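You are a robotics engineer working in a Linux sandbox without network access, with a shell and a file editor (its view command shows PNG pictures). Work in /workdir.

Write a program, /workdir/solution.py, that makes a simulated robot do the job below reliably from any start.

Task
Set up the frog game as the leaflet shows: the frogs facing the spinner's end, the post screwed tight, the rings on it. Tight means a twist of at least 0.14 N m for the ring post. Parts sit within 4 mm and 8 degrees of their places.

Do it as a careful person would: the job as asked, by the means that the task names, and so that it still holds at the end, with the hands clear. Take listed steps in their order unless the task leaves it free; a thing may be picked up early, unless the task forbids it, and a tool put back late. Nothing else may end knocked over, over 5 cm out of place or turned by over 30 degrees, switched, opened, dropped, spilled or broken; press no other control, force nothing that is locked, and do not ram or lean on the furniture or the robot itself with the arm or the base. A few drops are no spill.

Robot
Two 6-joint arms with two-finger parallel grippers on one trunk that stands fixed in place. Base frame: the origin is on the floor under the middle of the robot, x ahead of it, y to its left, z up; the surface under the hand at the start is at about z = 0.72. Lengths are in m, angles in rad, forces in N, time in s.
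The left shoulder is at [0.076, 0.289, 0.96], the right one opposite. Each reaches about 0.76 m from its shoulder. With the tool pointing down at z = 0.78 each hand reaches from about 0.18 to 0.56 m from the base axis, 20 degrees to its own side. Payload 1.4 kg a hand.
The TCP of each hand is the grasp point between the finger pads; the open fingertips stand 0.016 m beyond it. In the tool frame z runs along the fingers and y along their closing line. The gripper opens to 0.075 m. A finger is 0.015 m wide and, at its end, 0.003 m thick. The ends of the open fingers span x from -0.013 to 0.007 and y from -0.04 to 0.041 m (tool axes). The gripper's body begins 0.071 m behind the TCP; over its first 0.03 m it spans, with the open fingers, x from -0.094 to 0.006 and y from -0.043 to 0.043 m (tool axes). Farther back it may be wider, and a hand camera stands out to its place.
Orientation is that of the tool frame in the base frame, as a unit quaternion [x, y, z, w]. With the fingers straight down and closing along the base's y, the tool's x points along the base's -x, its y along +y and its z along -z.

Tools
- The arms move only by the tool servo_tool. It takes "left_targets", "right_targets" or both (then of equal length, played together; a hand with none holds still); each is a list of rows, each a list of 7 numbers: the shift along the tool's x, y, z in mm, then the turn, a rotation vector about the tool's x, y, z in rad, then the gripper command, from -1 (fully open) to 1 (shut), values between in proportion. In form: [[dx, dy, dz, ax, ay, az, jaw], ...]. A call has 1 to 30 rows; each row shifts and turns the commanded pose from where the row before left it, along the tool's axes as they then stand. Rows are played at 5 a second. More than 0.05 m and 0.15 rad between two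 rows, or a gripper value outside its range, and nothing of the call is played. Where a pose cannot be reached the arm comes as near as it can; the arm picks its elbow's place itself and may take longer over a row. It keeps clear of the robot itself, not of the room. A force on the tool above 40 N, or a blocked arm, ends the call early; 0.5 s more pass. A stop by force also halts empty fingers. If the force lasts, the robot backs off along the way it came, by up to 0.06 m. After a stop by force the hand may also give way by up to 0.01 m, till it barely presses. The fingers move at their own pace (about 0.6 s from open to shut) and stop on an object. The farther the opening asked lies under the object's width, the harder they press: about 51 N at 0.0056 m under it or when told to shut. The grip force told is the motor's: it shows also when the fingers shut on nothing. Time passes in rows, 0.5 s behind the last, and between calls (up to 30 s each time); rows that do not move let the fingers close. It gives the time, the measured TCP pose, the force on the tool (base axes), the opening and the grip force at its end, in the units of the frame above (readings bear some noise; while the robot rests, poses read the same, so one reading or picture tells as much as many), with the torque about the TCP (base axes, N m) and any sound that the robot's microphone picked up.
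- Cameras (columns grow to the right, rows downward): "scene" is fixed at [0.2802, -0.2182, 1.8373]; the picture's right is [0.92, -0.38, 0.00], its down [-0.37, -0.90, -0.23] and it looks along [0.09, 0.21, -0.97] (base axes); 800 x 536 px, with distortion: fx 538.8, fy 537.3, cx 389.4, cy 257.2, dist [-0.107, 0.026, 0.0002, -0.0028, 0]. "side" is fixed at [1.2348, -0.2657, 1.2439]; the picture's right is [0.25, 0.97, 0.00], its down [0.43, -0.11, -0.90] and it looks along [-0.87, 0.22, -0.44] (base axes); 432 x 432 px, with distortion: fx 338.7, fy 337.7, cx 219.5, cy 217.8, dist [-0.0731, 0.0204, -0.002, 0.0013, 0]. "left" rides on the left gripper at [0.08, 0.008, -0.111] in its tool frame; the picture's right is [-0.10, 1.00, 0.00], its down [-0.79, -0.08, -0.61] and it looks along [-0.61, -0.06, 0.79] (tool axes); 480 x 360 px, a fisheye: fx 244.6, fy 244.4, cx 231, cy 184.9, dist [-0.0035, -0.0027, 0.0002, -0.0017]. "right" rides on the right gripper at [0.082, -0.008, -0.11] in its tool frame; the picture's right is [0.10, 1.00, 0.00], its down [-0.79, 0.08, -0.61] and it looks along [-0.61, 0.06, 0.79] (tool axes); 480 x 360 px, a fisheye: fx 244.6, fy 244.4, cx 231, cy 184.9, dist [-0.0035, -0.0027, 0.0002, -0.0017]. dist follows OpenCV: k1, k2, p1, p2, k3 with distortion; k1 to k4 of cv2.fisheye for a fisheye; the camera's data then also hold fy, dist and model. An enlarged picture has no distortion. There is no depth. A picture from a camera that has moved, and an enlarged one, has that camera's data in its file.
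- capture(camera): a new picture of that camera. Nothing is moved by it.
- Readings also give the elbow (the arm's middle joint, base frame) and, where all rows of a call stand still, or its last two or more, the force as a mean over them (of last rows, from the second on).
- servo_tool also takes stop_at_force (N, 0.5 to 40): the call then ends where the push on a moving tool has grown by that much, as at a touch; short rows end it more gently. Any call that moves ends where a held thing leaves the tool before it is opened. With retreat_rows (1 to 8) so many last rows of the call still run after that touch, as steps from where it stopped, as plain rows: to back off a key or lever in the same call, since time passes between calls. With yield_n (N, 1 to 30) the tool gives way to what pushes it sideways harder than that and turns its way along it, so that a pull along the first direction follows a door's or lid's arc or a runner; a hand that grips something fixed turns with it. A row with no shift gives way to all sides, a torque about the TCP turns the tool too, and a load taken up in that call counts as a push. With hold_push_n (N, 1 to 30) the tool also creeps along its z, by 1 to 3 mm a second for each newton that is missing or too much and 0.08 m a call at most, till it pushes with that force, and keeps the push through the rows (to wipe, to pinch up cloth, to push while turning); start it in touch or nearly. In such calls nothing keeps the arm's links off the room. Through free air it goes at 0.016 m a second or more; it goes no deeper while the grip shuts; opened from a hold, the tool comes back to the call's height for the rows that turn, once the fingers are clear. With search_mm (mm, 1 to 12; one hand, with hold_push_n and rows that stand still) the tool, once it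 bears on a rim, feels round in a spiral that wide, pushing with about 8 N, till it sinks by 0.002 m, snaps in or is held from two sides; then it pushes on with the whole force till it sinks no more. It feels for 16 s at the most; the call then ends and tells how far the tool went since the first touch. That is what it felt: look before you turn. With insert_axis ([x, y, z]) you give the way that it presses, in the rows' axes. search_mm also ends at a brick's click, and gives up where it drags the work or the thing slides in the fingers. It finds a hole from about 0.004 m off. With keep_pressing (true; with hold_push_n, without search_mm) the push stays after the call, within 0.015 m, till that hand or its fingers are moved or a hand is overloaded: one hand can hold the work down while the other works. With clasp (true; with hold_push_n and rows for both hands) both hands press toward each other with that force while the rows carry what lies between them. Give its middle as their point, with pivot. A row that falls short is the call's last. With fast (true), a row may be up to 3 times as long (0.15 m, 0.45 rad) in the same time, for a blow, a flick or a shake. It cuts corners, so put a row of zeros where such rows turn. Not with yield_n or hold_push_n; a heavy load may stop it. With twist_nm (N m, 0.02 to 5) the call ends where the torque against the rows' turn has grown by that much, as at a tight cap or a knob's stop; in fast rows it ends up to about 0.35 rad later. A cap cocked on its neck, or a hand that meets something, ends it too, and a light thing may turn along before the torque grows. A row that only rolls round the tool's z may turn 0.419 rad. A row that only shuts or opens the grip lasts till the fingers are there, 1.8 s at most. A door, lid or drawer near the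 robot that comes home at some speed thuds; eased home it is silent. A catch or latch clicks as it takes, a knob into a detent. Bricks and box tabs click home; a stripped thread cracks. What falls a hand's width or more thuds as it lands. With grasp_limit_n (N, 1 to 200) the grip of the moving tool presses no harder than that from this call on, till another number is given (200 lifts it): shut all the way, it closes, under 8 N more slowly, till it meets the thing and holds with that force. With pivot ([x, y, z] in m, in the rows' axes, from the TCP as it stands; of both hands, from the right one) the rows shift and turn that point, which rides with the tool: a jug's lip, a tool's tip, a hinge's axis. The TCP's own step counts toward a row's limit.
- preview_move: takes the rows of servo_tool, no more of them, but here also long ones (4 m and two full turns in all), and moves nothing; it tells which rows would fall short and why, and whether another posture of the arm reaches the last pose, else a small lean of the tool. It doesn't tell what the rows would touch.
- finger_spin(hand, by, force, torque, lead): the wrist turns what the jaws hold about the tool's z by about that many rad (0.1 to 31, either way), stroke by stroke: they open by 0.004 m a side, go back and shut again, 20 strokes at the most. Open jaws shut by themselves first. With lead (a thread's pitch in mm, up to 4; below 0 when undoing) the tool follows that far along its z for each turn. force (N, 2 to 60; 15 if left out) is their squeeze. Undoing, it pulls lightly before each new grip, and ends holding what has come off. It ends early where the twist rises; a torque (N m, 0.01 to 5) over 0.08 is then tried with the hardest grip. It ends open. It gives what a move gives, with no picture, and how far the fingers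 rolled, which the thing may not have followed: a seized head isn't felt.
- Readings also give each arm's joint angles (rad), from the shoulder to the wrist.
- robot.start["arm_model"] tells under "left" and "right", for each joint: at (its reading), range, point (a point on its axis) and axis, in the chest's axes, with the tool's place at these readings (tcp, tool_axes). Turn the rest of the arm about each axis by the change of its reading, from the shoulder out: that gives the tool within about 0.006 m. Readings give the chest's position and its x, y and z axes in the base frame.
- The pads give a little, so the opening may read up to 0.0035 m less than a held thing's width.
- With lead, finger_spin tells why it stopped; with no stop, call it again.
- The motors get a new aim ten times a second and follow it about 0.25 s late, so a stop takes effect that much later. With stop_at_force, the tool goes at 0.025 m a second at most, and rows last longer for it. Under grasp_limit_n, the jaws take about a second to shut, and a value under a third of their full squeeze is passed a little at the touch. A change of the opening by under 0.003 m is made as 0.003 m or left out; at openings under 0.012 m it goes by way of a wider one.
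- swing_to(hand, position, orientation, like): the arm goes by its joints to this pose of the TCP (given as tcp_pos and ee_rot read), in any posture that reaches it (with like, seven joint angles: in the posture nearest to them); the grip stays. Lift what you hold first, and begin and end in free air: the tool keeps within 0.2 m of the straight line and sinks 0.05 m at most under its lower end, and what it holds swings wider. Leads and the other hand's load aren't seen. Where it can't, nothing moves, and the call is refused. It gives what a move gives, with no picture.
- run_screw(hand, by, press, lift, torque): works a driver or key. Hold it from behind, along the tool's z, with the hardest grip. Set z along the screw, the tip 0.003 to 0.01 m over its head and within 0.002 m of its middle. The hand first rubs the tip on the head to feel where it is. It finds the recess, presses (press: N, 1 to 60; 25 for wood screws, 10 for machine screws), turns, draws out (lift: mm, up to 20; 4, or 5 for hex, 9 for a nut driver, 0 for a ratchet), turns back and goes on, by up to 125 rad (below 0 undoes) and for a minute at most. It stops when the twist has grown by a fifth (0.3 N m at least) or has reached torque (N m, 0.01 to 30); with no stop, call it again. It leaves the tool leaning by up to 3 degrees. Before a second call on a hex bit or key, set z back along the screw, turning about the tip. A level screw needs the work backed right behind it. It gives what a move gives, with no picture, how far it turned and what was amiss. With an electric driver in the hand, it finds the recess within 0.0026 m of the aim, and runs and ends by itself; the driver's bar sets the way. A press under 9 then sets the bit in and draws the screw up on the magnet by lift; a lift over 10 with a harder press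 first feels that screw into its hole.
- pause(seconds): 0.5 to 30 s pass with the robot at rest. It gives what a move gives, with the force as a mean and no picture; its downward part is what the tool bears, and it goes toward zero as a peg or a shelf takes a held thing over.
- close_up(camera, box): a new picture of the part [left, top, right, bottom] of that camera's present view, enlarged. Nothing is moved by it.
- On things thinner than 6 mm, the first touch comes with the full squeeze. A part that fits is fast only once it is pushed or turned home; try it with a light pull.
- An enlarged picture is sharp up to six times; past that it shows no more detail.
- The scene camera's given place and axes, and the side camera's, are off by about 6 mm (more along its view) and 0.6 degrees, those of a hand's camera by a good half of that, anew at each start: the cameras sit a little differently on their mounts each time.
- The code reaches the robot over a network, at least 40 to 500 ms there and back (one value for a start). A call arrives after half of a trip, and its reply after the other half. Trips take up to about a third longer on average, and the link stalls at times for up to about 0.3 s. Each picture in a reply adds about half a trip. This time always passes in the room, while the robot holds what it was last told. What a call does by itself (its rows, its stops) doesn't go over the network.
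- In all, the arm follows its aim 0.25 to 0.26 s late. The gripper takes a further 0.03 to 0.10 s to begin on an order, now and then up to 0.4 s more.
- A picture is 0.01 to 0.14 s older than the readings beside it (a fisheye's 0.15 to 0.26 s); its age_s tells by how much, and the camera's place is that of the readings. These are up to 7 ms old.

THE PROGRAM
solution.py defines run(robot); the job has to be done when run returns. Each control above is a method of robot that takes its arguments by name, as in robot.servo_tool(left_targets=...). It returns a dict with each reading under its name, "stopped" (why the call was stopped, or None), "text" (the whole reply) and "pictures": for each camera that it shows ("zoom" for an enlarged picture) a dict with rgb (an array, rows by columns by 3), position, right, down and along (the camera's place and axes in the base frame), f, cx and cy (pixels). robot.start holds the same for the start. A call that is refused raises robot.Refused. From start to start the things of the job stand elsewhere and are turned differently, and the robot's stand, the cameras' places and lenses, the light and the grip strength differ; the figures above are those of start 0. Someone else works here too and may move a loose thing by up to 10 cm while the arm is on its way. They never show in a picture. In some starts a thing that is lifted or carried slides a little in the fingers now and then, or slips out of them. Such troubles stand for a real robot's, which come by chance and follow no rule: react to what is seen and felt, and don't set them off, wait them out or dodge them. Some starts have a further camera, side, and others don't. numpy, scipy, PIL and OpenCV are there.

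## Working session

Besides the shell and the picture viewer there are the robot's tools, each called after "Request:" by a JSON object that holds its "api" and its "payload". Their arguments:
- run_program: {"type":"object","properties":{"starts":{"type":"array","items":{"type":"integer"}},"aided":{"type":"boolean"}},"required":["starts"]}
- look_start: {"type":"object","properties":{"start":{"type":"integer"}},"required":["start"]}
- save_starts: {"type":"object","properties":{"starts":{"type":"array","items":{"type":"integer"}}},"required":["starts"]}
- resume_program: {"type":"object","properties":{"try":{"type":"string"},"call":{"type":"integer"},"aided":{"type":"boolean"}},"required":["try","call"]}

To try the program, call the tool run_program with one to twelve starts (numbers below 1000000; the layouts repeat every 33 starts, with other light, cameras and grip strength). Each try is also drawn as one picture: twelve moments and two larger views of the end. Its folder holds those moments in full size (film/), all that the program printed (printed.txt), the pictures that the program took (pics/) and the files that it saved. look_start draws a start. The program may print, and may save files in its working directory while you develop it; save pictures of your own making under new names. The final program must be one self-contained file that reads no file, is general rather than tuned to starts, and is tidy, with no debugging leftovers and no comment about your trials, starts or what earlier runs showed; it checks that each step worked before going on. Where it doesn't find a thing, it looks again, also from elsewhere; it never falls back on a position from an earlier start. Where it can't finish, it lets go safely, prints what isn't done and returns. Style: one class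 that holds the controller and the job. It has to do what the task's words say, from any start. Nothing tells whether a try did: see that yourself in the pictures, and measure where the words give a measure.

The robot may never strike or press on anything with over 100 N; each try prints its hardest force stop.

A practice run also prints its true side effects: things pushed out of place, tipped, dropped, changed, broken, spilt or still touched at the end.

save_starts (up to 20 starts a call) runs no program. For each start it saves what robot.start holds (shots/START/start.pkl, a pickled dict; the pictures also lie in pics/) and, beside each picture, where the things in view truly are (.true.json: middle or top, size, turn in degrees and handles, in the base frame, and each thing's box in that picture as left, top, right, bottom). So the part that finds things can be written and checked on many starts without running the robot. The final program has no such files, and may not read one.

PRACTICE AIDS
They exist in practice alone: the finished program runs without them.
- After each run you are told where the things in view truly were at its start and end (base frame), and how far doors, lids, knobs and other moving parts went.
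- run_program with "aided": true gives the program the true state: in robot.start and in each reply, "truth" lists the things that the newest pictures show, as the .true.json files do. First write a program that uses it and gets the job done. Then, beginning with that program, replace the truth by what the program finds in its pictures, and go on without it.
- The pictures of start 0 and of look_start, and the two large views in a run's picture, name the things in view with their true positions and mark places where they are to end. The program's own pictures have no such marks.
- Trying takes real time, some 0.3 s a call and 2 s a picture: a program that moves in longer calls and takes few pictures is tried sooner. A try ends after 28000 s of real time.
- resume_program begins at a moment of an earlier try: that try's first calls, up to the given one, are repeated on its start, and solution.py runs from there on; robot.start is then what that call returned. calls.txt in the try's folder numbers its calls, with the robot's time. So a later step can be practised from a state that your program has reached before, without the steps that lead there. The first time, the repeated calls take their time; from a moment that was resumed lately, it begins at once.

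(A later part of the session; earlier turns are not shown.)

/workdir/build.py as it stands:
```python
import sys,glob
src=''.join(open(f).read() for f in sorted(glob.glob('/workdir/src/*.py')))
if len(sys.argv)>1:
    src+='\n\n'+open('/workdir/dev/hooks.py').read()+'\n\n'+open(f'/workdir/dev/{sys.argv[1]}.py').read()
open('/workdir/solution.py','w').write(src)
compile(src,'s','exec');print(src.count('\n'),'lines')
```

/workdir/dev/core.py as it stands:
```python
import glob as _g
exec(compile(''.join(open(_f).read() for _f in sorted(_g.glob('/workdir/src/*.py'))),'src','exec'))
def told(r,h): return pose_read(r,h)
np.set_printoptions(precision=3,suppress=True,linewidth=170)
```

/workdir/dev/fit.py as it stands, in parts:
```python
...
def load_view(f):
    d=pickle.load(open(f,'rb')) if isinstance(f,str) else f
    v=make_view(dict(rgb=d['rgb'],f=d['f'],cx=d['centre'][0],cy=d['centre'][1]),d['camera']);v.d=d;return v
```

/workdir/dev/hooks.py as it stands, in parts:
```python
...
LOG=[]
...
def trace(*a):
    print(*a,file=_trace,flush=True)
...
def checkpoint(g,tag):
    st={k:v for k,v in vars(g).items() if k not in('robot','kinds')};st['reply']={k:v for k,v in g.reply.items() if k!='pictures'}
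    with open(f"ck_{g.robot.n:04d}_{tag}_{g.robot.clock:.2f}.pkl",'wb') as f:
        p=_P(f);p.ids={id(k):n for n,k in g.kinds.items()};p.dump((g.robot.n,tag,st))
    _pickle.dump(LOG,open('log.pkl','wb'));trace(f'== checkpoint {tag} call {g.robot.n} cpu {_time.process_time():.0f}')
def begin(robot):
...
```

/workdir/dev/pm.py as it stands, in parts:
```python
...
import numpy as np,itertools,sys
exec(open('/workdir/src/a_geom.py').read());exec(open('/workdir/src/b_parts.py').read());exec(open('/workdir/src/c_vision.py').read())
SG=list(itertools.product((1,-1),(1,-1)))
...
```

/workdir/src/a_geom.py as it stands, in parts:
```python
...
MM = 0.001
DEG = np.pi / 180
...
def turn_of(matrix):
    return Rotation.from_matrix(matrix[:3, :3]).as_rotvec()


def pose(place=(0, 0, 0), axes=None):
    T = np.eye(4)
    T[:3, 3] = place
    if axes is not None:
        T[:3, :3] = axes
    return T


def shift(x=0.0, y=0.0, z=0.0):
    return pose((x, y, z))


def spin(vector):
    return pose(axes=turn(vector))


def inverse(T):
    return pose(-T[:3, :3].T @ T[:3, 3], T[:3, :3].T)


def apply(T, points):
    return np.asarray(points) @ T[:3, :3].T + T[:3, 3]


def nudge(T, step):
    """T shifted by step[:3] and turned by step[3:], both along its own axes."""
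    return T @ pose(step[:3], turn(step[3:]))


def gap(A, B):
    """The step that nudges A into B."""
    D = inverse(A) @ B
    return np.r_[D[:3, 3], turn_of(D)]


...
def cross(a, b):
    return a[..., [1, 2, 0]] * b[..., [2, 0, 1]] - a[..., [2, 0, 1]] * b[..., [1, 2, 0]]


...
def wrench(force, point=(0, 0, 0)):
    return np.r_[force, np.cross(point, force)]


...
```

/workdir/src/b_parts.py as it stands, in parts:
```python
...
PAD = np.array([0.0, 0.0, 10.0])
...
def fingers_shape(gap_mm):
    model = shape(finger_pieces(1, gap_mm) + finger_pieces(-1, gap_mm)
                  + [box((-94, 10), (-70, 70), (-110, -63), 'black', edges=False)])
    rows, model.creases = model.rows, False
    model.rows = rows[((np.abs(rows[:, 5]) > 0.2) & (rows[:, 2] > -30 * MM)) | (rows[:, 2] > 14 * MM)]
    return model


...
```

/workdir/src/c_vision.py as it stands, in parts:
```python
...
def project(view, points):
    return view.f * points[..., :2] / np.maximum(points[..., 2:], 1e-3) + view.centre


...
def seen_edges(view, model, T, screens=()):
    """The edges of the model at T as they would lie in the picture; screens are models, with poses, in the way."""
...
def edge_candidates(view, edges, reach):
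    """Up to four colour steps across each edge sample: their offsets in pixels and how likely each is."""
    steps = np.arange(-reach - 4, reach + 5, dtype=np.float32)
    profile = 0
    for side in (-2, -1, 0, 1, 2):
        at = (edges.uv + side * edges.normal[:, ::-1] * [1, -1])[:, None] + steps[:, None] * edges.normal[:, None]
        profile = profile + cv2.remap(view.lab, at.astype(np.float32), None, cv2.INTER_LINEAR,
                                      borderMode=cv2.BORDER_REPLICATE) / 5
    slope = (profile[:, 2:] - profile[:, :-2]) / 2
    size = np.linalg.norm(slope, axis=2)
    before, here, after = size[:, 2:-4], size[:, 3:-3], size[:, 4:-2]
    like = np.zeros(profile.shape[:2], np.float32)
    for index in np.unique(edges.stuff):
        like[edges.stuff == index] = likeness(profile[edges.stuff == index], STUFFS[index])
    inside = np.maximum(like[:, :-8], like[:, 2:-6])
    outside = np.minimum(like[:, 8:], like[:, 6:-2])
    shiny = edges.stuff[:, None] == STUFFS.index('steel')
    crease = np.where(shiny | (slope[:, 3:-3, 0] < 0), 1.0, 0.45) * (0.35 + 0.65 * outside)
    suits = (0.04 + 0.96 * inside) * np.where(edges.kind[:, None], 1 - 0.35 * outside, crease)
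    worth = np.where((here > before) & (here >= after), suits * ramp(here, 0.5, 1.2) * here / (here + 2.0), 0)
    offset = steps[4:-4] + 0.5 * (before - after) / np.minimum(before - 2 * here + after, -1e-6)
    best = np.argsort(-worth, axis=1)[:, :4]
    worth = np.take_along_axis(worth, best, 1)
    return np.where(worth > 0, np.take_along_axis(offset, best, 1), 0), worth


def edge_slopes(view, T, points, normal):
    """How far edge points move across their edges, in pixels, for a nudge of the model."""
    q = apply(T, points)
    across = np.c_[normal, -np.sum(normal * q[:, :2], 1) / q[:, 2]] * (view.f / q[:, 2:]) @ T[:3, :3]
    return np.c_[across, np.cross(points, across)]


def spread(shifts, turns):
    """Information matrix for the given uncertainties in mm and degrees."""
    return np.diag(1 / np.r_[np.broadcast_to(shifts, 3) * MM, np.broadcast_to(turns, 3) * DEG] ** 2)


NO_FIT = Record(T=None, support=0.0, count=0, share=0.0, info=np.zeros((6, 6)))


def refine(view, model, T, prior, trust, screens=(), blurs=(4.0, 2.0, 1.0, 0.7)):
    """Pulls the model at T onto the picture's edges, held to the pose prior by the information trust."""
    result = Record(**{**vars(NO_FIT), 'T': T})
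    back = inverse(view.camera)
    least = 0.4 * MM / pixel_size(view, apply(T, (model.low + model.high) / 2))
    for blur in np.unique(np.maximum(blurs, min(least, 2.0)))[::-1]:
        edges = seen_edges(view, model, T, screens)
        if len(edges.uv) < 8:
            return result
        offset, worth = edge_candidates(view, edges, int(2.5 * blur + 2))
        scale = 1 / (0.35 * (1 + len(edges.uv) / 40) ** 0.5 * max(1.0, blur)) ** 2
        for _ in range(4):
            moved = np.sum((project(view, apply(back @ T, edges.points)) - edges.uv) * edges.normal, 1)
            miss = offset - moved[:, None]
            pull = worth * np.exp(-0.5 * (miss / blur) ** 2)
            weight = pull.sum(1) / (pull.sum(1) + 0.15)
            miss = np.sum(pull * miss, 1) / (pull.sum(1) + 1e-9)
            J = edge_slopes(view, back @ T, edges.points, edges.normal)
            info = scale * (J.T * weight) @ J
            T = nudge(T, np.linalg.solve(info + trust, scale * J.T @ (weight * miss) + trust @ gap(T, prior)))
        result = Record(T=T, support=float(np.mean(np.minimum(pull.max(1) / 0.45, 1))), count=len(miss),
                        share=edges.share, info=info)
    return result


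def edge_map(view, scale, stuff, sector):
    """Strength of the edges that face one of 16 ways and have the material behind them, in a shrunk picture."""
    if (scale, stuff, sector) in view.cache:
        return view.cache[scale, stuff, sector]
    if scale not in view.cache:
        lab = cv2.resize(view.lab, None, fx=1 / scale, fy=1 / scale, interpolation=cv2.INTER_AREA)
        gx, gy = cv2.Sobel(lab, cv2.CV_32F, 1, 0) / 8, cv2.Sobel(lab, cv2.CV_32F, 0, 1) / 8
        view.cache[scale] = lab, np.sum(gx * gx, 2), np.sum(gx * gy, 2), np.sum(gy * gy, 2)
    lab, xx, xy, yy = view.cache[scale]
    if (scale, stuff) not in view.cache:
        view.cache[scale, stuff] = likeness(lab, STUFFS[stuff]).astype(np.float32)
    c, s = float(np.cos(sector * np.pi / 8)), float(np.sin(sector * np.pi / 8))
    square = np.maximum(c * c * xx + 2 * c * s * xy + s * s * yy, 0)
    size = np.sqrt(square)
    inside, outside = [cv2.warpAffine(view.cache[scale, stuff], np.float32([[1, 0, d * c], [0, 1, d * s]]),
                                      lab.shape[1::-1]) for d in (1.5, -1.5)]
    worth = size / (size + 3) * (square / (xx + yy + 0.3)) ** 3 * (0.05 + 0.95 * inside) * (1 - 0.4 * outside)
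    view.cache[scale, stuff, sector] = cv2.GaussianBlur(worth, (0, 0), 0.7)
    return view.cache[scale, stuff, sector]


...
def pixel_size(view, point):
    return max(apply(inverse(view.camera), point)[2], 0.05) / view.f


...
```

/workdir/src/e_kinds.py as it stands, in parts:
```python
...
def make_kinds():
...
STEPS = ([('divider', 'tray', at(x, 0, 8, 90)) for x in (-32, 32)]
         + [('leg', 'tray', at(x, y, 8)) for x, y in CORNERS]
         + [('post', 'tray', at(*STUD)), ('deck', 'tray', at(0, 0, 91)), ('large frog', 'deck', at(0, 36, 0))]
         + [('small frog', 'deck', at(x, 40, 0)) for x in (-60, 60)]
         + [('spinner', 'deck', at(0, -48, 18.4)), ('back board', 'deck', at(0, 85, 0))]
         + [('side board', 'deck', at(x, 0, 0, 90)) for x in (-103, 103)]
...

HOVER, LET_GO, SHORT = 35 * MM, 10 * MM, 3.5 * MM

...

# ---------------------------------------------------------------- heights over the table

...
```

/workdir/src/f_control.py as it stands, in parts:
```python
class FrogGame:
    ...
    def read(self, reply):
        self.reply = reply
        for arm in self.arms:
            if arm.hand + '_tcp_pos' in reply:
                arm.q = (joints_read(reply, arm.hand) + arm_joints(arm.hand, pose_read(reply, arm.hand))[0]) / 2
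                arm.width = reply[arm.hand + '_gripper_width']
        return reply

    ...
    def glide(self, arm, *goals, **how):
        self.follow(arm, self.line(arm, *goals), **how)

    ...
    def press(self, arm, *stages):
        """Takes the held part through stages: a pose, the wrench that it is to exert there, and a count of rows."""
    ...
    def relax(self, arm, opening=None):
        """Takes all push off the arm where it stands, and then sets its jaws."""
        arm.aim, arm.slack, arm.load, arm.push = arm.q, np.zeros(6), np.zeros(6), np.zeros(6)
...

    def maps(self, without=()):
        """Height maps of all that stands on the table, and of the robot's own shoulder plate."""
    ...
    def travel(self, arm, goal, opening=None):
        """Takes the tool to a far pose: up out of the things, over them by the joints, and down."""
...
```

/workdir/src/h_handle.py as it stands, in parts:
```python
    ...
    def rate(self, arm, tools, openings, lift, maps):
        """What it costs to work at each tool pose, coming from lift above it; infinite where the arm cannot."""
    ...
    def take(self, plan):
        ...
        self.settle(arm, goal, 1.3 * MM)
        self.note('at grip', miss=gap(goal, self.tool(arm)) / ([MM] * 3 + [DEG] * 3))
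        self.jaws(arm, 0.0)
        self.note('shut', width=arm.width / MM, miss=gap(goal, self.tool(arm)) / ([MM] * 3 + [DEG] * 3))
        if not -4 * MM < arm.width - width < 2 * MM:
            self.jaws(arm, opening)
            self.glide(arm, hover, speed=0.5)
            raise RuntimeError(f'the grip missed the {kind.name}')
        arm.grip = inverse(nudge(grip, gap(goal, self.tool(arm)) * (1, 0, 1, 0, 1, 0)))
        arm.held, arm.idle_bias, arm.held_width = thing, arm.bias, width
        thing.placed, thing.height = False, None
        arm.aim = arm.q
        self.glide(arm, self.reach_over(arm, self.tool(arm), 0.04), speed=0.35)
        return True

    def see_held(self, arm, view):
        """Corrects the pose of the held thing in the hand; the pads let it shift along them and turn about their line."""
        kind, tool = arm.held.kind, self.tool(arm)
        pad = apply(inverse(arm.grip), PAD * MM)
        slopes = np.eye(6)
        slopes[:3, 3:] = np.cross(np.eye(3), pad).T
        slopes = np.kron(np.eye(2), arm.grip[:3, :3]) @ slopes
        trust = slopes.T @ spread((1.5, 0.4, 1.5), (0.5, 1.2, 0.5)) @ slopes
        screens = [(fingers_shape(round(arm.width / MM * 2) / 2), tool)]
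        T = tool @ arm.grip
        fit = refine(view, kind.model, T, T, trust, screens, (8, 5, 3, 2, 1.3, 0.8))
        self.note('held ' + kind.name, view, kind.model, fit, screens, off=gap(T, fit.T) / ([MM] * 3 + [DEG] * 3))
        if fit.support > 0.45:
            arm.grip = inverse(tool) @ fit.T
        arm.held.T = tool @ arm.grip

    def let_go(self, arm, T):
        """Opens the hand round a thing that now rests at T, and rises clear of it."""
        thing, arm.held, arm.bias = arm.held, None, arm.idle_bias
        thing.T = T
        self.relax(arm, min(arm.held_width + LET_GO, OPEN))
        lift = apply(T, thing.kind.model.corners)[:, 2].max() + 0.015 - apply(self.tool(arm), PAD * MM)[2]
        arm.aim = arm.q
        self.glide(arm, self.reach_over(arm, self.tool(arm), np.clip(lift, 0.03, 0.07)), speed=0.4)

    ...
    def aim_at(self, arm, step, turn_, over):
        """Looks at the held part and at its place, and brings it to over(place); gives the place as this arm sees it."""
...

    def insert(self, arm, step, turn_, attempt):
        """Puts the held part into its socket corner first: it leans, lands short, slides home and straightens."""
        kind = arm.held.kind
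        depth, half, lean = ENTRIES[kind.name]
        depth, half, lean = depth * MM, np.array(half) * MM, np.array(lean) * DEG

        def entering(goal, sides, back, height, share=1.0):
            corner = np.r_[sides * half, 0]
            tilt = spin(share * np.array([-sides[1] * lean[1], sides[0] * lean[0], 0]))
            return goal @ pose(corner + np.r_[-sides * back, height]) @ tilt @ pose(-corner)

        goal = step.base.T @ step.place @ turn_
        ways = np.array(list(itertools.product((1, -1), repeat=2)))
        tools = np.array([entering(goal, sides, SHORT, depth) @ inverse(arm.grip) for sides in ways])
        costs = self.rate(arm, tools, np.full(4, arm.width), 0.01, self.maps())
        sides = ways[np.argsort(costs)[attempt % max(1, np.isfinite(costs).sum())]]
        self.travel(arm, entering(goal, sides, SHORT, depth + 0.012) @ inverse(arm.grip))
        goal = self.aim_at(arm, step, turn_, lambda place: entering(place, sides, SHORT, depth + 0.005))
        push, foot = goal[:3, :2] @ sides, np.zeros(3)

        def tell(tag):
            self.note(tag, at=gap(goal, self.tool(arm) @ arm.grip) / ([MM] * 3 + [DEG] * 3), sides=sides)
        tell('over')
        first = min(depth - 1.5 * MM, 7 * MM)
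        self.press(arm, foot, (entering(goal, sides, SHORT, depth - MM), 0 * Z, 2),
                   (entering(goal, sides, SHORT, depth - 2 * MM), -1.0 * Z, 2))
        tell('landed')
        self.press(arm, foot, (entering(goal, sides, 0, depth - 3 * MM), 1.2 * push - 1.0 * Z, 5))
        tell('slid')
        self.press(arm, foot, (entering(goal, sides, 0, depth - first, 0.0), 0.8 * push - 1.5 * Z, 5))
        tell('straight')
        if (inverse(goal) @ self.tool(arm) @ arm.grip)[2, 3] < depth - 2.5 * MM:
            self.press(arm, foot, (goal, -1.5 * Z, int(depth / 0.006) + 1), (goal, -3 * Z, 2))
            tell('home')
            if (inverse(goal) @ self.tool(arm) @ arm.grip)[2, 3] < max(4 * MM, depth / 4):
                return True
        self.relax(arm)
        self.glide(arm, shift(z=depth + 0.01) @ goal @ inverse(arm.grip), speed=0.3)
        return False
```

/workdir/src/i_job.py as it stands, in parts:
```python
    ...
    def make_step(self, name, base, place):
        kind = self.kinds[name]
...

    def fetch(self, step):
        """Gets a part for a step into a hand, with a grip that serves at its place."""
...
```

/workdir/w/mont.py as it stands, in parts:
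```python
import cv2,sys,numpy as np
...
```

View /workdir/w/o.png

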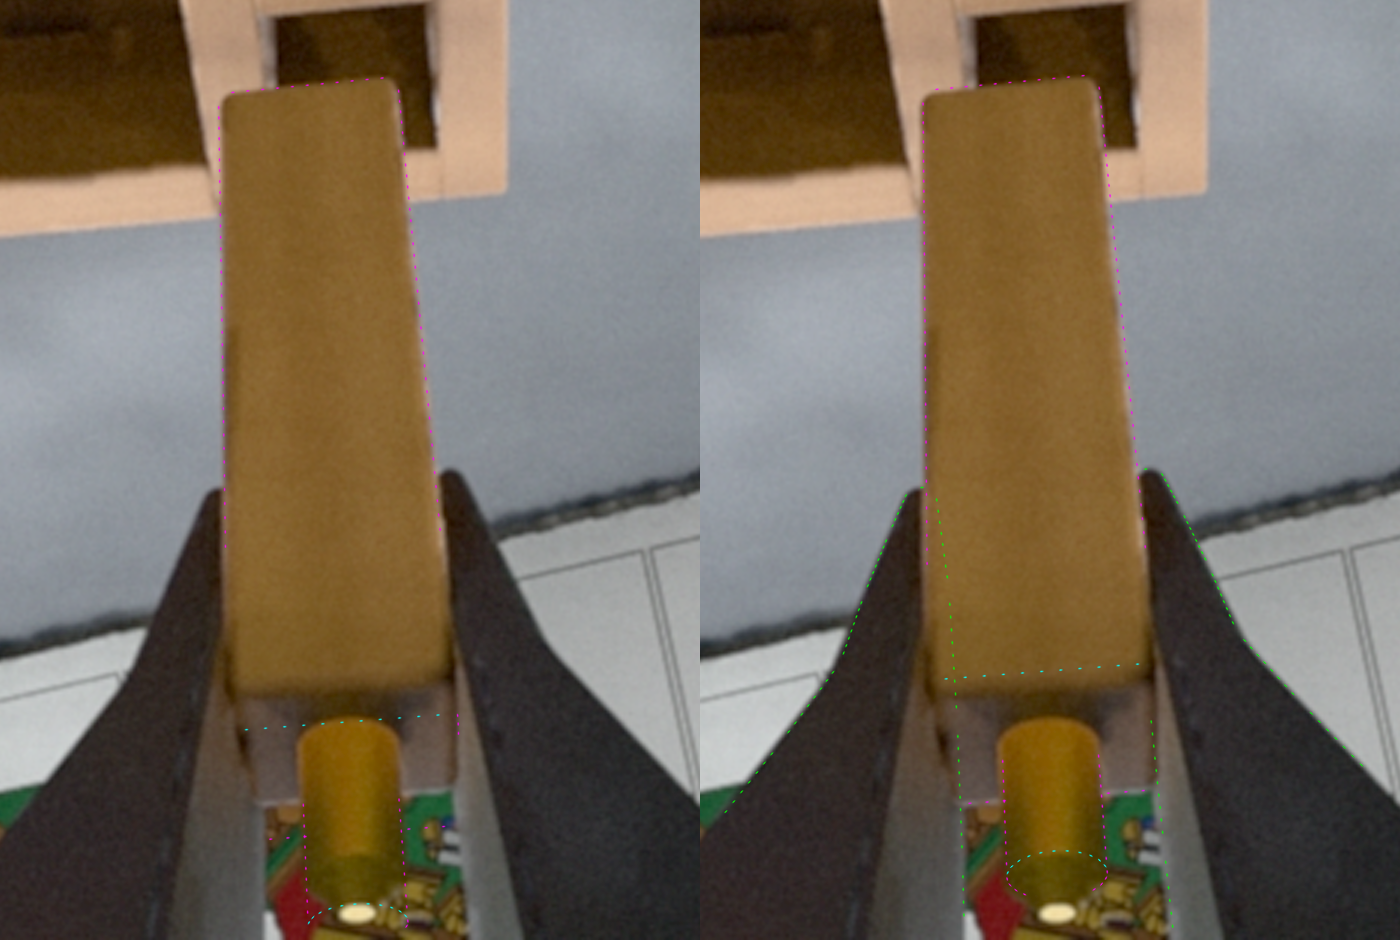

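```bash
cd /workdir && python3 - <<'EOF'
def sub(f,a,b,n=1):
    s=open(f).read();assert s.count(a)>=1,(f,a);open(f,'w').write(s.replace(a,b) if n==0 else s.replace(a,b,n))
s=open('src/c_vision.py').read()
a=s.index("def refine(");b=s.index("def edge_map(")
s=s[:a]+'''def refine(view, model, T, prior, trust, screens=(), blurs=(4.0, 2.0, 1.0, 0.7)):
    """Pulls the model at T onto the picture's edges, held to the pose prior by the information trust.

    All outlines may seem to swell or shrink a little, so that a thing's apparent width says little of its distance.
    """
    result = Record(**{**vars(NO_FIT), 'T': T})
    back = inverse(view.camera)
    pixel = pixel_size(view, apply(T, (model.low + model.high) / 2))
    held, swell = np.diag(np.full(7, (pixel / (0.25 * MM)) ** 2)), 0.0
    held[:6, :6] = trust
    for blur in np.unique(np.maximum(blurs, min(0.4 * MM / pixel, 2.0)))[::-1]:
        edges = seen_edges(view, model, T, screens)
        if len(edges.uv) < 8:
            return result
        offset, worth = edge_candidates(view, edges, int(2.5 * blur + 2))
        scale = 1 / (0.35 * (1 + len(edges.uv) / 40) ** 0.5 * max(1.0, blur)) ** 2
        for _ in range(4):
            moved = np.sum((project(view, apply(back @ T, edges.points)) - edges.uv) * edges.normal, 1)
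            miss = offset - (moved + swell * edges.kind)[:, None]
            pull = worth * np.exp(-0.5 * (miss / blur) ** 2)
            weight = pull.sum(1) / (pull.sum(1) + 0.15)
            miss = np.sum(pull * miss, 1) / (pull.sum(1) + 1e-9)
            J = np.c_[edge_slopes(view, back @ T, edges.points, edges.normal), edges.kind]
            step = np.linalg.solve(scale * (J.T * weight) @ J + held,
                                   scale * J.T @ (weight * miss) + held @ np.r_[gap(T, prior), -swell])
            T, swell = nudge(T, step[:6]), swell + step[6]
        result = Record(T=T, support=float(np.mean(np.minimum(pull.max(1) / 0.45, 1))), count=len(miss),
                        share=edges.share)
    return result


'''+s[b:]
s=s.replace("NO_FIT = Record(T=None, support=0.0, count=0, share=0.0, info=np.zeros((6, 6)))","NO_FIT = Record(T=None, support=0.0, count=0, share=0.0)")
open('src/c_vision.py','w').write(s)
EOF
grep -n "\.info" src/*.py; cat > w/held.py <<'EOF'
import sys;sys.path.insert(0,'dev')
from fit import *
K=make_kinds()
def trust_for(grip,sh,tu):
    pad = apply(inverse(grip), PAD * MM)
    slopes = np.eye(6);slopes[:3, 3:] = np.cross(np.eye(3), pad).T
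    slopes = np.kron(np.eye(2), grip[:3, :3]) @ slopes
    return slopes.T @ spread(sh,tu) @ slopes
U=np.array([MM]*3+[DEG]*3)
cases=[('018',119,'leg','left',[-2.28,-0.15,2.95,0.07,3.37,0.23]),('013',41,'divider','right',[0.69,0.26,-2.9,0.03,0.8,0.02]),('013',93,'divider','right',[0.21,0.15,-1.35,-0.15,0.34,0.11]),('013',63,'divider','right',[-5.19,-0.23,-0.76,-0.13,6.65,-0.11]),('013',118,'leg','left',[3.78,0.41,2.44,0.68,-2.81,-0.34])]
for r,n,name,h,off in cases:
    v=load_view(f'runs/{r}_start0/v{n:04d}.pkl');tool,w=v.d['arms'][h]
    T=max([T for nn,T in v.d['things'] if nn==name],key=lambda T:T[2,3])
    T0=T@inverse(nudge(np.eye(4),np.array(off)*U));sc=[(fingers_shape(round(w*2000)/2),tool)]
    g=inverse(tool)@T0
    print(r,n,name)
    for sh,tu,bl in (((1.2,0.4,1.5),(0.4,0.6,0.4),(4,2.5,1.5,0.8)),((1.5,0.4,1.5),(0.5,1.2,0.5),(8,5,3,2,1.3,0.8)),((4,0.4,4),(0.5,4,0.5),(12,8,5,3,2,1.3,0.8))):
        f=refine(v,K[name].model,T0,T0,trust_for(g,sh,tu),sc,bl);print('   ',round(f.support,3),gap(T0,f.T)/U)
EOF
python3 w/held.py
```

```text
018 119 leg
    0.851 [ 0.379 -0.286 -0.177 -0.076  0.582  0.181]
    0.832 [ 0.069 -0.283  0.037 -0.064  1.481  0.172]
    0.844 [-3.409 -0.12   4.308  0.005  2.616  0.28 ]
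013 41 divider
    0.811 [ 0.012  0.181 -0.888 -0.006  0.533  0.039]
    0.81 [ 0.037  0.209 -1.171 -0.008  0.622  0.052]
    0.796 [ 0.488  0.324 -2.859 -0.028  0.916  0.08 ]
013 93 divider
    0.802 [-0.005  0.154 -0.726 -0.136  0.254  0.122]
    0.79 [ 0.002  0.154 -0.86  -0.153  0.299  0.127]
    0.798 [ 0.365  0.205 -2.044 -0.171  0.482  0.129]
013 63 divider
    0.752 [-0.914 -0.725  2.034  0.006  2.467 -0.754]
    0.779 [-5.339 -0.275 -0.227 -0.157  6.529 -0.114]
    0.799 [-6.066 -0.092 -0.902 -0.088  7.715  0.024]
013 118 leg
    0.769 [ 5.155  0.375  0.261  0.631 -2.221  0.1  ]
    0.777 [ 4.778  0.404  1.018  0.616 -3.159  0.116]
    0.912 [ 1.75   0.448  4.331  0.77   1.693 -0.098]
```

```bash
cd /workdir && python3 - <<'EOF'
def sub(f,a,b,n=1):
    s=open(f).read();assert s.count(a)>=1,(f,a);open(f,'w').write(s.replace(a,b) if n==0 else s.replace(a,b,n))
sub('src/c_vision.py',"""    crease = np.where(shiny | (slope[:, 3:-3, 0] < 0), 1.0, 0.45) * (0.35 + 0.65 * outside)
    suits = (0.04 + 0.96 * inside) * np.where(edges.kind[:, None], 1 - 0.35 * outside, crease)
""","""    crease = (np.where(shiny | (slope[:, 3:-3, 0] < 0), 1.0, 0.6) * (0.04 + 0.96 * np.maximum(inside, outside))
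              * (0.45 + 0.55 * np.minimum(inside, outside)))
    suits = np.where(edges.kind[:, None], (0.04 + 0.96 * inside) * (1 - 0.35 * outside), crease)
""")
EOF
python3 w/held.py; python3 - <<'EOF'
import sys;sys.path.insert(0,'/workdir/dev')
from fit import *
v=load_view('/workdir/runs/018_start0/v0119.pkl')
for y in range(385,470,5):
    p=v.lab[y,217];print(y,p.round(0),round(float(np.degrees(np.arctan2(p[2],p[1])))),round(float(np.hypot(p[1],p[2])/(p[0]+12)),2), v.lab[y,250].round(0))
EOF
```

```text
018 119 leg
    0.864 [ 0.482 -0.289 -0.309 -0.07   0.705  0.188]
    0.863 [ 1.164 -0.312 -1.302 -0.022  1.67   0.144]
    0.848 [-3.445 -0.125  4.385 -0.015  2.529  0.285]
013 41 divider
    0.85 [ 0.028  0.18  -0.994 -0.039  0.56   0.043]
    0.849 [ 0.051  0.206 -1.275 -0.044  0.645  0.056]
    0.849 [ 0.509  0.329 -2.961 -0.045  0.937  0.083]
013 93 divider
    0.842 [ 0.017  0.142 -0.817 -0.17   0.268  0.122]
    0.841 [ 0.025  0.157 -0.962 -0.172  0.326  0.13 ]
    0.849 [ 0.413  0.187 -2.21  -0.206  0.51   0.125]
013 63 divider
    0.8 [-0.666 -0.729  2.173  0.063  2.525 -0.766]
    0.835 [-5.552 -0.255 -0.258 -0.153  6.829 -0.08 ]
    0.858 [-6.088 -0.103 -0.87  -0.106  7.719  0.027]
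013 118 leg
    0.768 [ 5.172  0.378  0.218  0.633 -2.253  0.11 ]
    0.772 [ 4.848  0.387  0.952  0.609 -3.353  0.013]
    0.922 [ 1.768  0.445  4.3    0.773  1.782 -0.098]
385 [28. 10. 30.] 72 0.8 [25. 10. 29.]
390 [27.  9. 30.] 73 0.81 [26. 10. 27.]
395 [22.  9. 23.] 68 0.75 [17.  8. 21.]
400 [18.  6. 14.] 65 0.5 [ 9.  5. 13.]
405 [19.  6. 12.] 62 0.43 [16.  9. 24.]
410 [16.  5.  9.] 59 0.36 [30. 16. 40.]
415 [13.  5.  7.] 55 0.35 [31. 13. 40.]
420 [14.  6. 10.] 62 0.44 [30. 14. 40.]
425 [17.  6. 13.] 64 0.49 [29. 13. 39.]
430 [16.  5. 10.] 63 0.41 [30. 12. 39.]
435 [16.  2.  5.] 70 0.17 [30. 11. 39.]
440 [20.  0.  3.] 82 0.08 [29. 13. 39.]
445 [19.  0.  2.] 78 0.08 [30. 12. 39.]
450 [21.  1.  2.] 69 0.08 [28.  9. 37.]
455 [21.  0.  2.] 81 0.05 [20.  2. 28.]
460 [21. -0.  1.] 93 0.03 [20.  2. 28.]
465 [22. -0.  2.] 107 0.05 [21.  3. 28.]
```

```bash
cd /workdir && python3 - <<'EOF'
def sub(f,a,b,n=1):
    s=open(f).read();assert s.count(a)>=1,(f,a);open(f,'w').write(s.replace(a,b) if n==0 else s.replace(a,b,n))
s=open('src/h_handle.py').read()
a=s.index("    def see_held(");b=s.index("    def let_go(")
s=s[:a]+'''    def see_held(self, arm, view):
        """Corrects the pose of the held thing in the hand: a little, or much if it has clearly slid along the pads."""
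        kind, tool = arm.held.kind, self.tool(arm)
        slopes = np.eye(6)
        slopes[:3, 3:] = np.cross(np.eye(3), apply(inverse(arm.taken), PAD * MM)).T
        slopes = np.kron(np.eye(2), arm.taken[:3, :3]) @ slopes
        screens = [(fingers_shape(round(arm.width / MM * 2) / 2), tool)]
        T = tool @ arm.taken
        fit, slid = [refine(view, kind.model, T, T, slopes.T @ trust @ slopes, screens, blurs) for trust, blurs in (
            (spread((1.2, 0.4, 1.5), (0.4, 0.5, 0.4)), (4, 2.5, 1.5, 0.8)),
            (spread((4, 0.4, 4), (0.5, 4, 0.5)), (12, 8, 5, 3, 2, 1.3, 0.8)))]
        if slid.support > max(fit.support + 0.035, 0.45):
            fit, arm.taken = slid, inverse(tool) @ slid.T
        self.note('held ' + kind.name, view, kind.model, fit, screens, off=gap(T, fit.T) / ([MM] * 3 + [DEG] * 3), slid=fit is slid)
        if fit.support > 0.45:
            arm.grip = inverse(tool) @ fit.T
        arm.held.T = tool @ arm.grip

'''+s[b:]
s=s.replace("        arm.grip = inverse(nudge(grip,","        arm.grip = arm.taken = inverse(nudge(grip,")
a=s.index("    def insert(")
s=s[:a]+'''    def insert(self, arm, step, turn_, attempt):
        """Puts the held part into its socket corner first: it lands leaning and short, and slides in along y, then x."""
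        kind = arm.held.kind
        depth, half, lean, skew = ENTRIES[kind.name]
        depth, half, lean = depth * MM, np.array(half) * MM, np.array(lean) * DEG

        def entering(place, sides, back, height, share, twist=1.0):
            corner = np.r_[sides * half, 0]
            tilt = spin(Z * twist * skew * DEG * sides.prod()) @ spin(np.r_[(sides * lean * share)[::-1] * (-1, 1), 0])
            return place @ pose(corner + np.r_[-sides * back * SHORT, height]) @ tilt @ pose(-corner)

        goal = step.base.T @ step.place @ turn_
        ways = np.array(list(itertools.product((1, -1), repeat=2)))
        tools = np.array([entering(goal, sides, 1, depth, 1) @ inverse(arm.grip) for sides in ways])
        costs = self.rate(arm, tools, np.full(4, arm.width), 0.01, self.maps())
        sides = ways[np.argsort(costs)[attempt % max(1, np.isfinite(costs).sum())]]
        self.travel(arm, entering(goal, sides, 1, depth + 0.012, 1) @ inverse(arm.grip))
        goal = self.aim_at(arm, step, turn_, lambda place: entering(place, sides, 1, depth + 0.004, 1))
        low, high = np.r_[sides * half, 0], np.r_[sides * half * (-1, 1), 0]
        along, across, down = SIDE_PUSH * sides[0] * X, SIDE_PUSH * sides[1] * Y, -DOWN_PUSH * Z

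        def height(point):
            return apply(inverse(goal) @ self.tool(arm) @ arm.grip, point)[2]

        def tell(tag):
            T = inverse(goal) @ self.tool(arm) @ arm.grip
            self.note(tag, low=(apply(T, low) - low) / MM * np.r_[sides, 1], high=(apply(T, high) - high) / MM * np.r_[sides, 1],
                      rot=turn_of(T) / DEG, sides=sides)
        tell('over')
        self.press(arm, (entering(goal, sides, 1, depth - 2 * MM, 1), np.zeros(6), 2),
                   (entering(goal, sides, 1, depth - 2 * MM, 1), wrench(0.7 * down, low), 2))
        tell('landed')
        level = height(low)
        drop = min((2 * half[0] - SHORT) * lean[0], 0.7 * depth)
        self.press(arm, (entering(goal, sides, (1, 0), level - MM, 1), wrench(down + across, low), SWEEP))
        tell('swept')
        self.press(arm, (entering(goal, sides, (1, 0), level - drop, (1, 0)), wrench(down + across / 2, low * (0, 1, 0)), 5))
        tell('upright')
        self.press(arm, (entering(goal, sides, 0, level - drop, (1, 0)), wrench(down + along, low * (0, 1, 0)), SWEEP))
        tell('along')
        twist = -skew * sides.prod() * TWIST * np.eye(6)[5]
        self.press(arm, (entering(goal, sides, 0, level - drop - MM, 0, 0), wrench(down + along / 2, high / 2) + twist, SWEEP))
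        tell('level')
        if max(height(low), height(high)) < level - 2 * MM:
            self.press(arm, (goal, wrench(down), int(depth / 0.006) + 1))
            tell('home')
            if max(height(low), height(high)) < level - 0.6 * depth:
                return True
        self.relax(arm)
        self.glide(arm, shift(z=depth + 0.01) @ goal @ inverse(arm.grip), speed=0.3)
        return False

'''
open('src/h_handle.py','w').write(s)
s=open('src/e_kinds.py').read()
a=s.index("HOVER, LET_GO");b=s.index("# ---------------------------------------------------------------- heights over")
s=s[:a]+'''HOVER, LET_GO, SHORT = 35 * MM, 10 * MM, 3 * MM
SIDE_PUSH, DOWN_PUSH, SWEEP, TWIST = 2.0, 2.5, 9, 0.35

# How a part enters its socket: the depth and half of its foot in mm, its lean along x and y and its skew in degrees.
ENTRIES = {'divider': (28, (91, 3), (1.6, 14), 0.8), 'back board': (20, (85, 3), (1.8, 14), 0),
           'side board': (12, (65, 3), (2.2, 14), 0), 'leg': (28, (9, 9), (9, 8), 0),
           'large frog': (6, (22, 25), (4, 3), 0), 'small frog': (6, (15, 17), (6, 4), 0)}


'''+s[b:]
open('src/e_kinds.py','w').write(s)
sub('src/h_handle.py',"np.r_[-sides * back * SHORT, height]","np.r_[-SHORT * sides * back, height]")
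EOF
cat > dev/p8.py <<'EOF'
INDEX=0
def run(robot):
    g,tag=begin(robot)
    try:
        step=g.make_step(*STEPS[INDEX])
        plan=g.fetch(step);arm=plan.arm
        g.held_plan=Record(turn=plan.turn,hand=arm.hand)
        checkpoint(g,'held')
        for k in range(8):
            ok=g.insert(arm,step,plan.turn,k);trace('RESULT',k,ok)
            if ok:
                g.relax(arm);g.glide(arm,shift(z=0.04)@g.tool(arm),speed=0.3)
    except RuntimeError as e: print('FAILED',e);trace(_tb.format_exc())
    finally:_pickle.dump(LOG,open('log.pkl','wb'))
EOF
python3 build.py p8
```

```text
1727 lines
```

Request:
{"api": "resume_program", "payload": {"try": "013_start0", "call": 33}}

```text
start 0: the program ran to its end; ended at 215 s after 80 calls; force stops 0; side effects: rana divider1 is still touched; picture: runs/019_start0/film.png
truly, at the start (base frame, m): green game deck middle [0.474, 0.294, 0.76], turned -96.0 degrees; blue lane divider middle [0.555, -0.171, 0.748], turned -13.0 degrees; red side board middle [0.538, -0.245, 0.763], turned -13.0 degrees; blue lane divider middle [0.546, -0.208, 0.748], turned -13.0 degrees; red side board middle [0.529, -0.282, 0.763], turned -13.0 degrees; yellow back board middle [0.521, -0.319, 0.783], turned -13.0 degrees; game leg middle [0.284, 0.327, 0.77], turned -82.0 degrees; game leg middle [0.291, 0.275, 0.77], turned -82.0 degrees; game leg middle [0.298, 0.224, 0.77], turned -82.0 degrees; game leg middle [0.305, 0.172, 0.77], turned -82.0 degrees; large brass frog middle [0.628, -0.41, 0.749], turned 162.0 degrees; small brass frog middle [0.416, -0.392, 0.742], turned 47.0 degrees; small brass frog middle [0.408, -0.178, 0.742], turned -52.0 degrees; paddle spinner middle [0.341,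 -0.357, 0.73], turned -96.0 degrees; brass throwing ring middle [0.332, -0.254, 0.724], turned -20.0 degrees; brass throwing ring middle [0.554, -0.459, 0.724], turned -103.0 degrees
truly, at the end (base frame, m): green game deck middle [0.474, 0.294, 0.76], turned -96.0 degrees; blue lane divider middle [0.555, -0.171, 0.748], turned -13.0 degrees; red side board middle [0.538, -0.245, 0.763], turned -13.0 degrees; blue lane divider middle [0.458, 0.033, 0.785], turned -1.0 degrees; red side board middle [0.529, -0.282, 0.763], turned -13.0 degrees; yellow back board middle [0.521, -0.319, 0.783], turned -13.0 degrees; game leg middle [0.284, 0.327, 0.77], turned -82.0 degrees; game leg middle [0.291, 0.275, 0.77], turned -82.0 degrees; game leg middle [0.298, 0.224, 0.77], turned -82.0 degrees; game leg middle [0.305, 0.172, 0.77], turned -82.0 degrees; large brass frog middle [0.628, -0.41, 0.749], turned 162.0 degrees; small brass frog middle [0.416, -0.392, 0.742], turned 47.0 degrees; small brass frog middle [0.408, -0.178, 0.742], turned -52.0 degrees; paddle spinner middle [0.341, -0.357, 0.73], turned -96.0 degrees; brass throwing ring middle [0.332, -0.254, 0.724], turned -20.0 degrees; brass throwing ring middle [0.554, -0.459, 0.724], turned -103.0 degrees
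FAILED the place of the divider is not seen
```

```bash
cd /workdir && grep -v "^ \|Traceback" runs/019_start0/trace.txt | cut -c1-170
```

```text
resumed /workdir/runs/013_start0/ck_0033_0_66.80.pkl
[33 67s] plan divider hand=right cost=1.36 rest=False tilt=18.0
[35 74s] locate divider sup=0.95 n=184 sh=1.00 off=[ 1.6   0.71  0.35 -0.31 -0.21  0.09]
[37 77s] at grip miss=[ 0.26  0.25 -0.1   0.01  0.31  0.05]
[38 78s] shut width=5.0 miss=[-0.48  0.13  0.4  -0.1   0.04  0.11]
== checkpoint held call 39 cpu 5
[41 84s] held divider sup=0.83 n=115 sh=0.62 off=[ 1.04 -0.05 -1.33 -0.38 -0.56  0.07] slid=False
[41 84s] locate tray sup=0.89 n=550 sh=0.59 off=[-3.61 -1.79  5.11  0.59  0.69  0.08]
[42 86s] over low=[-2.68 -1.99 32.93] high=[-2.61 -4.61 37.4 ] rot=[14.14  1.3  -0.99] sides=[ 1 -1]
[43 88s] landed low=[-4.7  -2.37 23.7 ] high=[-4.57 -4.14 30.25] rot=[13.9   1.99 -0.8 ] sides=[ 1 -1]
[44 90s] swept low=[-10.2   10.72  13.58] high=[-9.62  2.87 25.78] rot=[13.18  3.54 -2.9 ] sides=[ 1 -1]
[45 92s] upright low=[-11.65   5.18  15.25] high=[-11.25   2.1   26.92] rot=[-0.43  3.68 -0.96] sides=[ 1 -1]
[46 95s] along low=[-5.45  4.97 17.43] high=[-5.18  3.28 27.21] rot=[-0.58  3.08 -0.52] sides=[ 1 -1]
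[47 97s] level low=[-5.67 -1.39 20.65] high=[-5.6   1.86 24.51] rot=[0.13 1.22 1.02] sides=[ 1 -1]
RESULT 0 False
[51 103s] held divider sup=0.82 n=118 sh=0.62 off=[-0.71 -0.1  -0.24 -0.25  1.11 -0.17] slid=False
[51 103s] locate tray sup=0.89 n=525 sh=0.56 off=[ 0.76  0.92  4.56  0.6   0.73 -0.22]
[52 106s] over low=[-2.36 -2.83 31.82] high=[-2.3  -4.63 36.04] rot=[14.18 -1.25  0.73] sides=[-1 -1]
[53 107s] landed low=[-1.89 -2.08 23.18] high=[-1.8  -3.69 28.67] rot=[13.72 -1.66  0.71] sides=[-1 -1]
[54 110s] swept low=[-4.85  0.98 20.54] high=[-4.71 -1.04 27.53] rot=[13.54 -2.12  0.89] sides=[-1 -1]
[55 111s] upright low=[-4.05  2.09 21.55] high=[-3.89 -1.65 28.35] rot=[-0.56 -2.15  1.17] sides=[-1 -1]
[56 114s] along low=[-0.09 -2.19 21.21] high=[ 0.07 -5.79 27.96] rot=[ 0.36 -2.12  1.14] sides=[-1 -1]
[57 116s] level low=[-1.31 -1.11 21.83] high=[-1.29 -1.48 24.82] rot=[-0.02 -0.94  0.12] sides=[-1 -1]
RESULT 1 False
[61 122s] held divider sup=0.78 n=114 sh=0.62 off=[ 0.71  0.01 -0.92 -0.39 -0.03  0.14] slid=False
[61 122s] locate tray sup=0.93 n=507 sh=0.55 off=[-0.5   0.59  7.77  0.9   0.56  0.2 ]
[63 126s] over low=[-2.48 -2.23 31.52] high=[-2.42 -3.62 36.17] rot=[-14.04  -1.4   -0.62] sides=[-1  1]
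[64 128s] landed low=[-3.39 -3.99 25.49] high=[-3.29 -6.55 31.05] rot=[-14.1   -1.64  -1.02] sides=[-1  1]
[65 130s] swept low=[-2.92  1.16 21.47] high=[-2.83 -1.32 26.89] rot=[-13.92  -1.61  -0.99] sides=[-1  1]
[66 132s] upright low=[-3.4   0.69 20.13] high=[-3.29 -1.69 25.76] rot=[-0.13 -1.77 -0.75] sides=[-1  1]
[67 134s] along low=[ 4.61  0.24 19.74] high=[ 4.65 -1.38 23.35] rot=[ 0.02 -1.14 -0.51] sides=[-1  1]
[68 137s] level low=[ 3.72 -0.66 19.76] high=[ 3.75  2.22 18.02] rot=[-0.07  0.55  0.91] sides=[-1  1]
[69 139s] home low=[ 1.48 -1.2  -2.43] high=[ 1.48 -0.93 -3.4 ] rot=[-0.03  0.31  0.09] sides=[-1  1]
RESULT 2 True
[73 145s] held divider sup=0.86 n=114 sh=0.62 off=[ 0.07  0.2  -0.62 -0.18  0.43  0.12] slid=False
[73 145s] locate tray sup=0.93 n=488 sh=0.53 off=[-1.42 -0.01  8.8   1.    0.54  0.06]
[75 148s] held divider sup=0.86 n=118 sh=0.63 off=[ 0.04 -0.   -0.17 -0.35  0.27  0.09] slid=False
[75 148s] locate tray sup=0.94 n=553 sh=0.59 off=[ 0.63 -0.24  7.95  0.83  0.56 -0.1 ]
[77 150s] held divider sup=0.86 n=117 sh=0.63 off=[ 0.28  0.05 -0.24 -0.35 -0.15  0.09] slid=False
[77 150s] locate tray sup=0.93 n=498 sh=0.53 off=[ 1.59  1.88  8.29  0.93  0.62 -0.31]
[81 156s] over low=[-2.9  -3.35 31.29] high=[-2.81 -4.83 36.71] rot=[-14.12   1.64   0.67] sides=[1 1]
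[82 158s] landed low=[-5.32 -4.91 21.82] high=[-5.18 -6.98 28.63] rot=[-14.33   2.05   0.92] sides=[1 1]
[83 160s] swept low=[-6.55  5.34 19.88] high=[-6.32  1.04 27.86] rot=[-13.29   2.34   1.64] sides=[1 1]
[84 162s] upright low=[-4.96  1.34 21.44] high=[-4.81 -2.77 27.53] rot=[0.38 1.92 1.29] sides=[1 1]
[85 165s] along low=[-2.81 -1.13 19.86] high=[-2.66 -4.43 26.53] rot=[-0.01  2.1   1.04] sides=[1 1]
[86 167s] level low=[-1.61 -1.7  23.32] high=[-1.6  -1.72 24.24] rot=[0.26 0.29 0.  ] sides=[1 1]
RESULT 3 False
[90 173s] held divider sup=0.84 n=115 sh=0.62 off=[ 0.22  0.02 -0.89 -0.24  0.33  0.09] slid=False
[90 173s] locate tray sup=0.89 n=565 sh=0.60 off=[ 0.19 -1.96  4.47  0.47  0.64 -0.34]
[92 176s] held divider sup=0.83 n=115 sh=0.62 off=[ 0.02 -0.   -0.69 -0.27  0.41  0.07] slid=False
[92 176s] locate tray sup=0.90 n=527 sh=0.56 off=[-2.2  -1.32  5.18  0.56  0.65  0.23]
[93 178s] over low=[-3.43 -2.76 31.9 ] high=[-3.34 -5.14 37.  ] rot=[13.95  1.51 -0.94] sides=[ 1 -1]
[94 180s] landed low=[-4.46 -3.3  25.57] high=[-4.36 -5.14 31.35] rot=[13.97  1.74 -0.8 ] sides=[ 1 -1]
[95 182s] swept low=[-8.41  9.34 15.56] high=[-7.99  2.69 25.98] rot=[13.25  3.03 -2.46] sides=[ 1 -1]
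[96 184s] upright low=[-10.36   5.48  17.47] high=[-10.04   1.91  27.61] rot=[-0.39  3.2  -1.11] sides=[ 1 -1]
[97 187s] along low=[-4.99  5.66 18.12] high=[-4.73  3.17 27.7 ] rot=[-0.7   3.02 -0.77] sides=[ 1 -1]
[98 189s] level low=[-5.35 -2.4  22.13] high=[-5.25  2.02 26.3 ] rot=[0.02 1.32 1.39] sides=[ 1 -1]
RESULT 4 False
[102 194s] held divider sup=0.80 n=118 sh=0.62 off=[-1.05 -0.15  0.15 -0.3   1.31 -0.05] slid=False
[102 194s] locate tray sup=0.90 n=528 sh=0.57 off=[ 1.39  1.53  4.77  0.6   0.71 -0.39]
[104 198s] over low=[-3.92 -3.28 32.35] high=[-3.84 -4.63 37.71] rot=[14.18 -1.63  0.63] sides=[-1 -1]
[105 200s] landed low=[-2.64 -4.75 26.38] high=[-2.53 -7.68 32.19] rot=[14.01 -1.71  1.14] sides=[-1 -1]
[106 202s] swept low=[-3.83  1.64 21.91] high=[-3.7  -1.18 28.22] rot=[13.51 -1.87  1.12] sides=[-1 -1]
[107 204s] upright low=[-2.32  0.66 23.78] high=[-2.18 -3.32 29.83] rot=[-0.3  -1.91  1.25] sides=[-1 -1]
[108 207s] along low=[ 0.33 -2.2  23.44] high=[ 0.46 -5.6  29.32] rot=[ 0.24 -1.85  1.08] sides=[-1 -1]
[109 209s] level low=[-0.84 -0.87 24.71] high=[-0.83 -0.69 26.27] rot=[-0.23 -0.49 -0.06] sides=[-1 -1]
RESULT 5 False
[113 215s] held divider sup=0.85 n=115 sh=0.62 off=[-0.07 -0.08 -0.43 -0.46  0.43  0.1 ] slid=False
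[113 215s] locate tray sup=0.59 n=525 sh=0.57 off=[-2.58  8.18  3.91  0.04  0.78  0.62]
RuntimeError: the place of the divider is not seen
```

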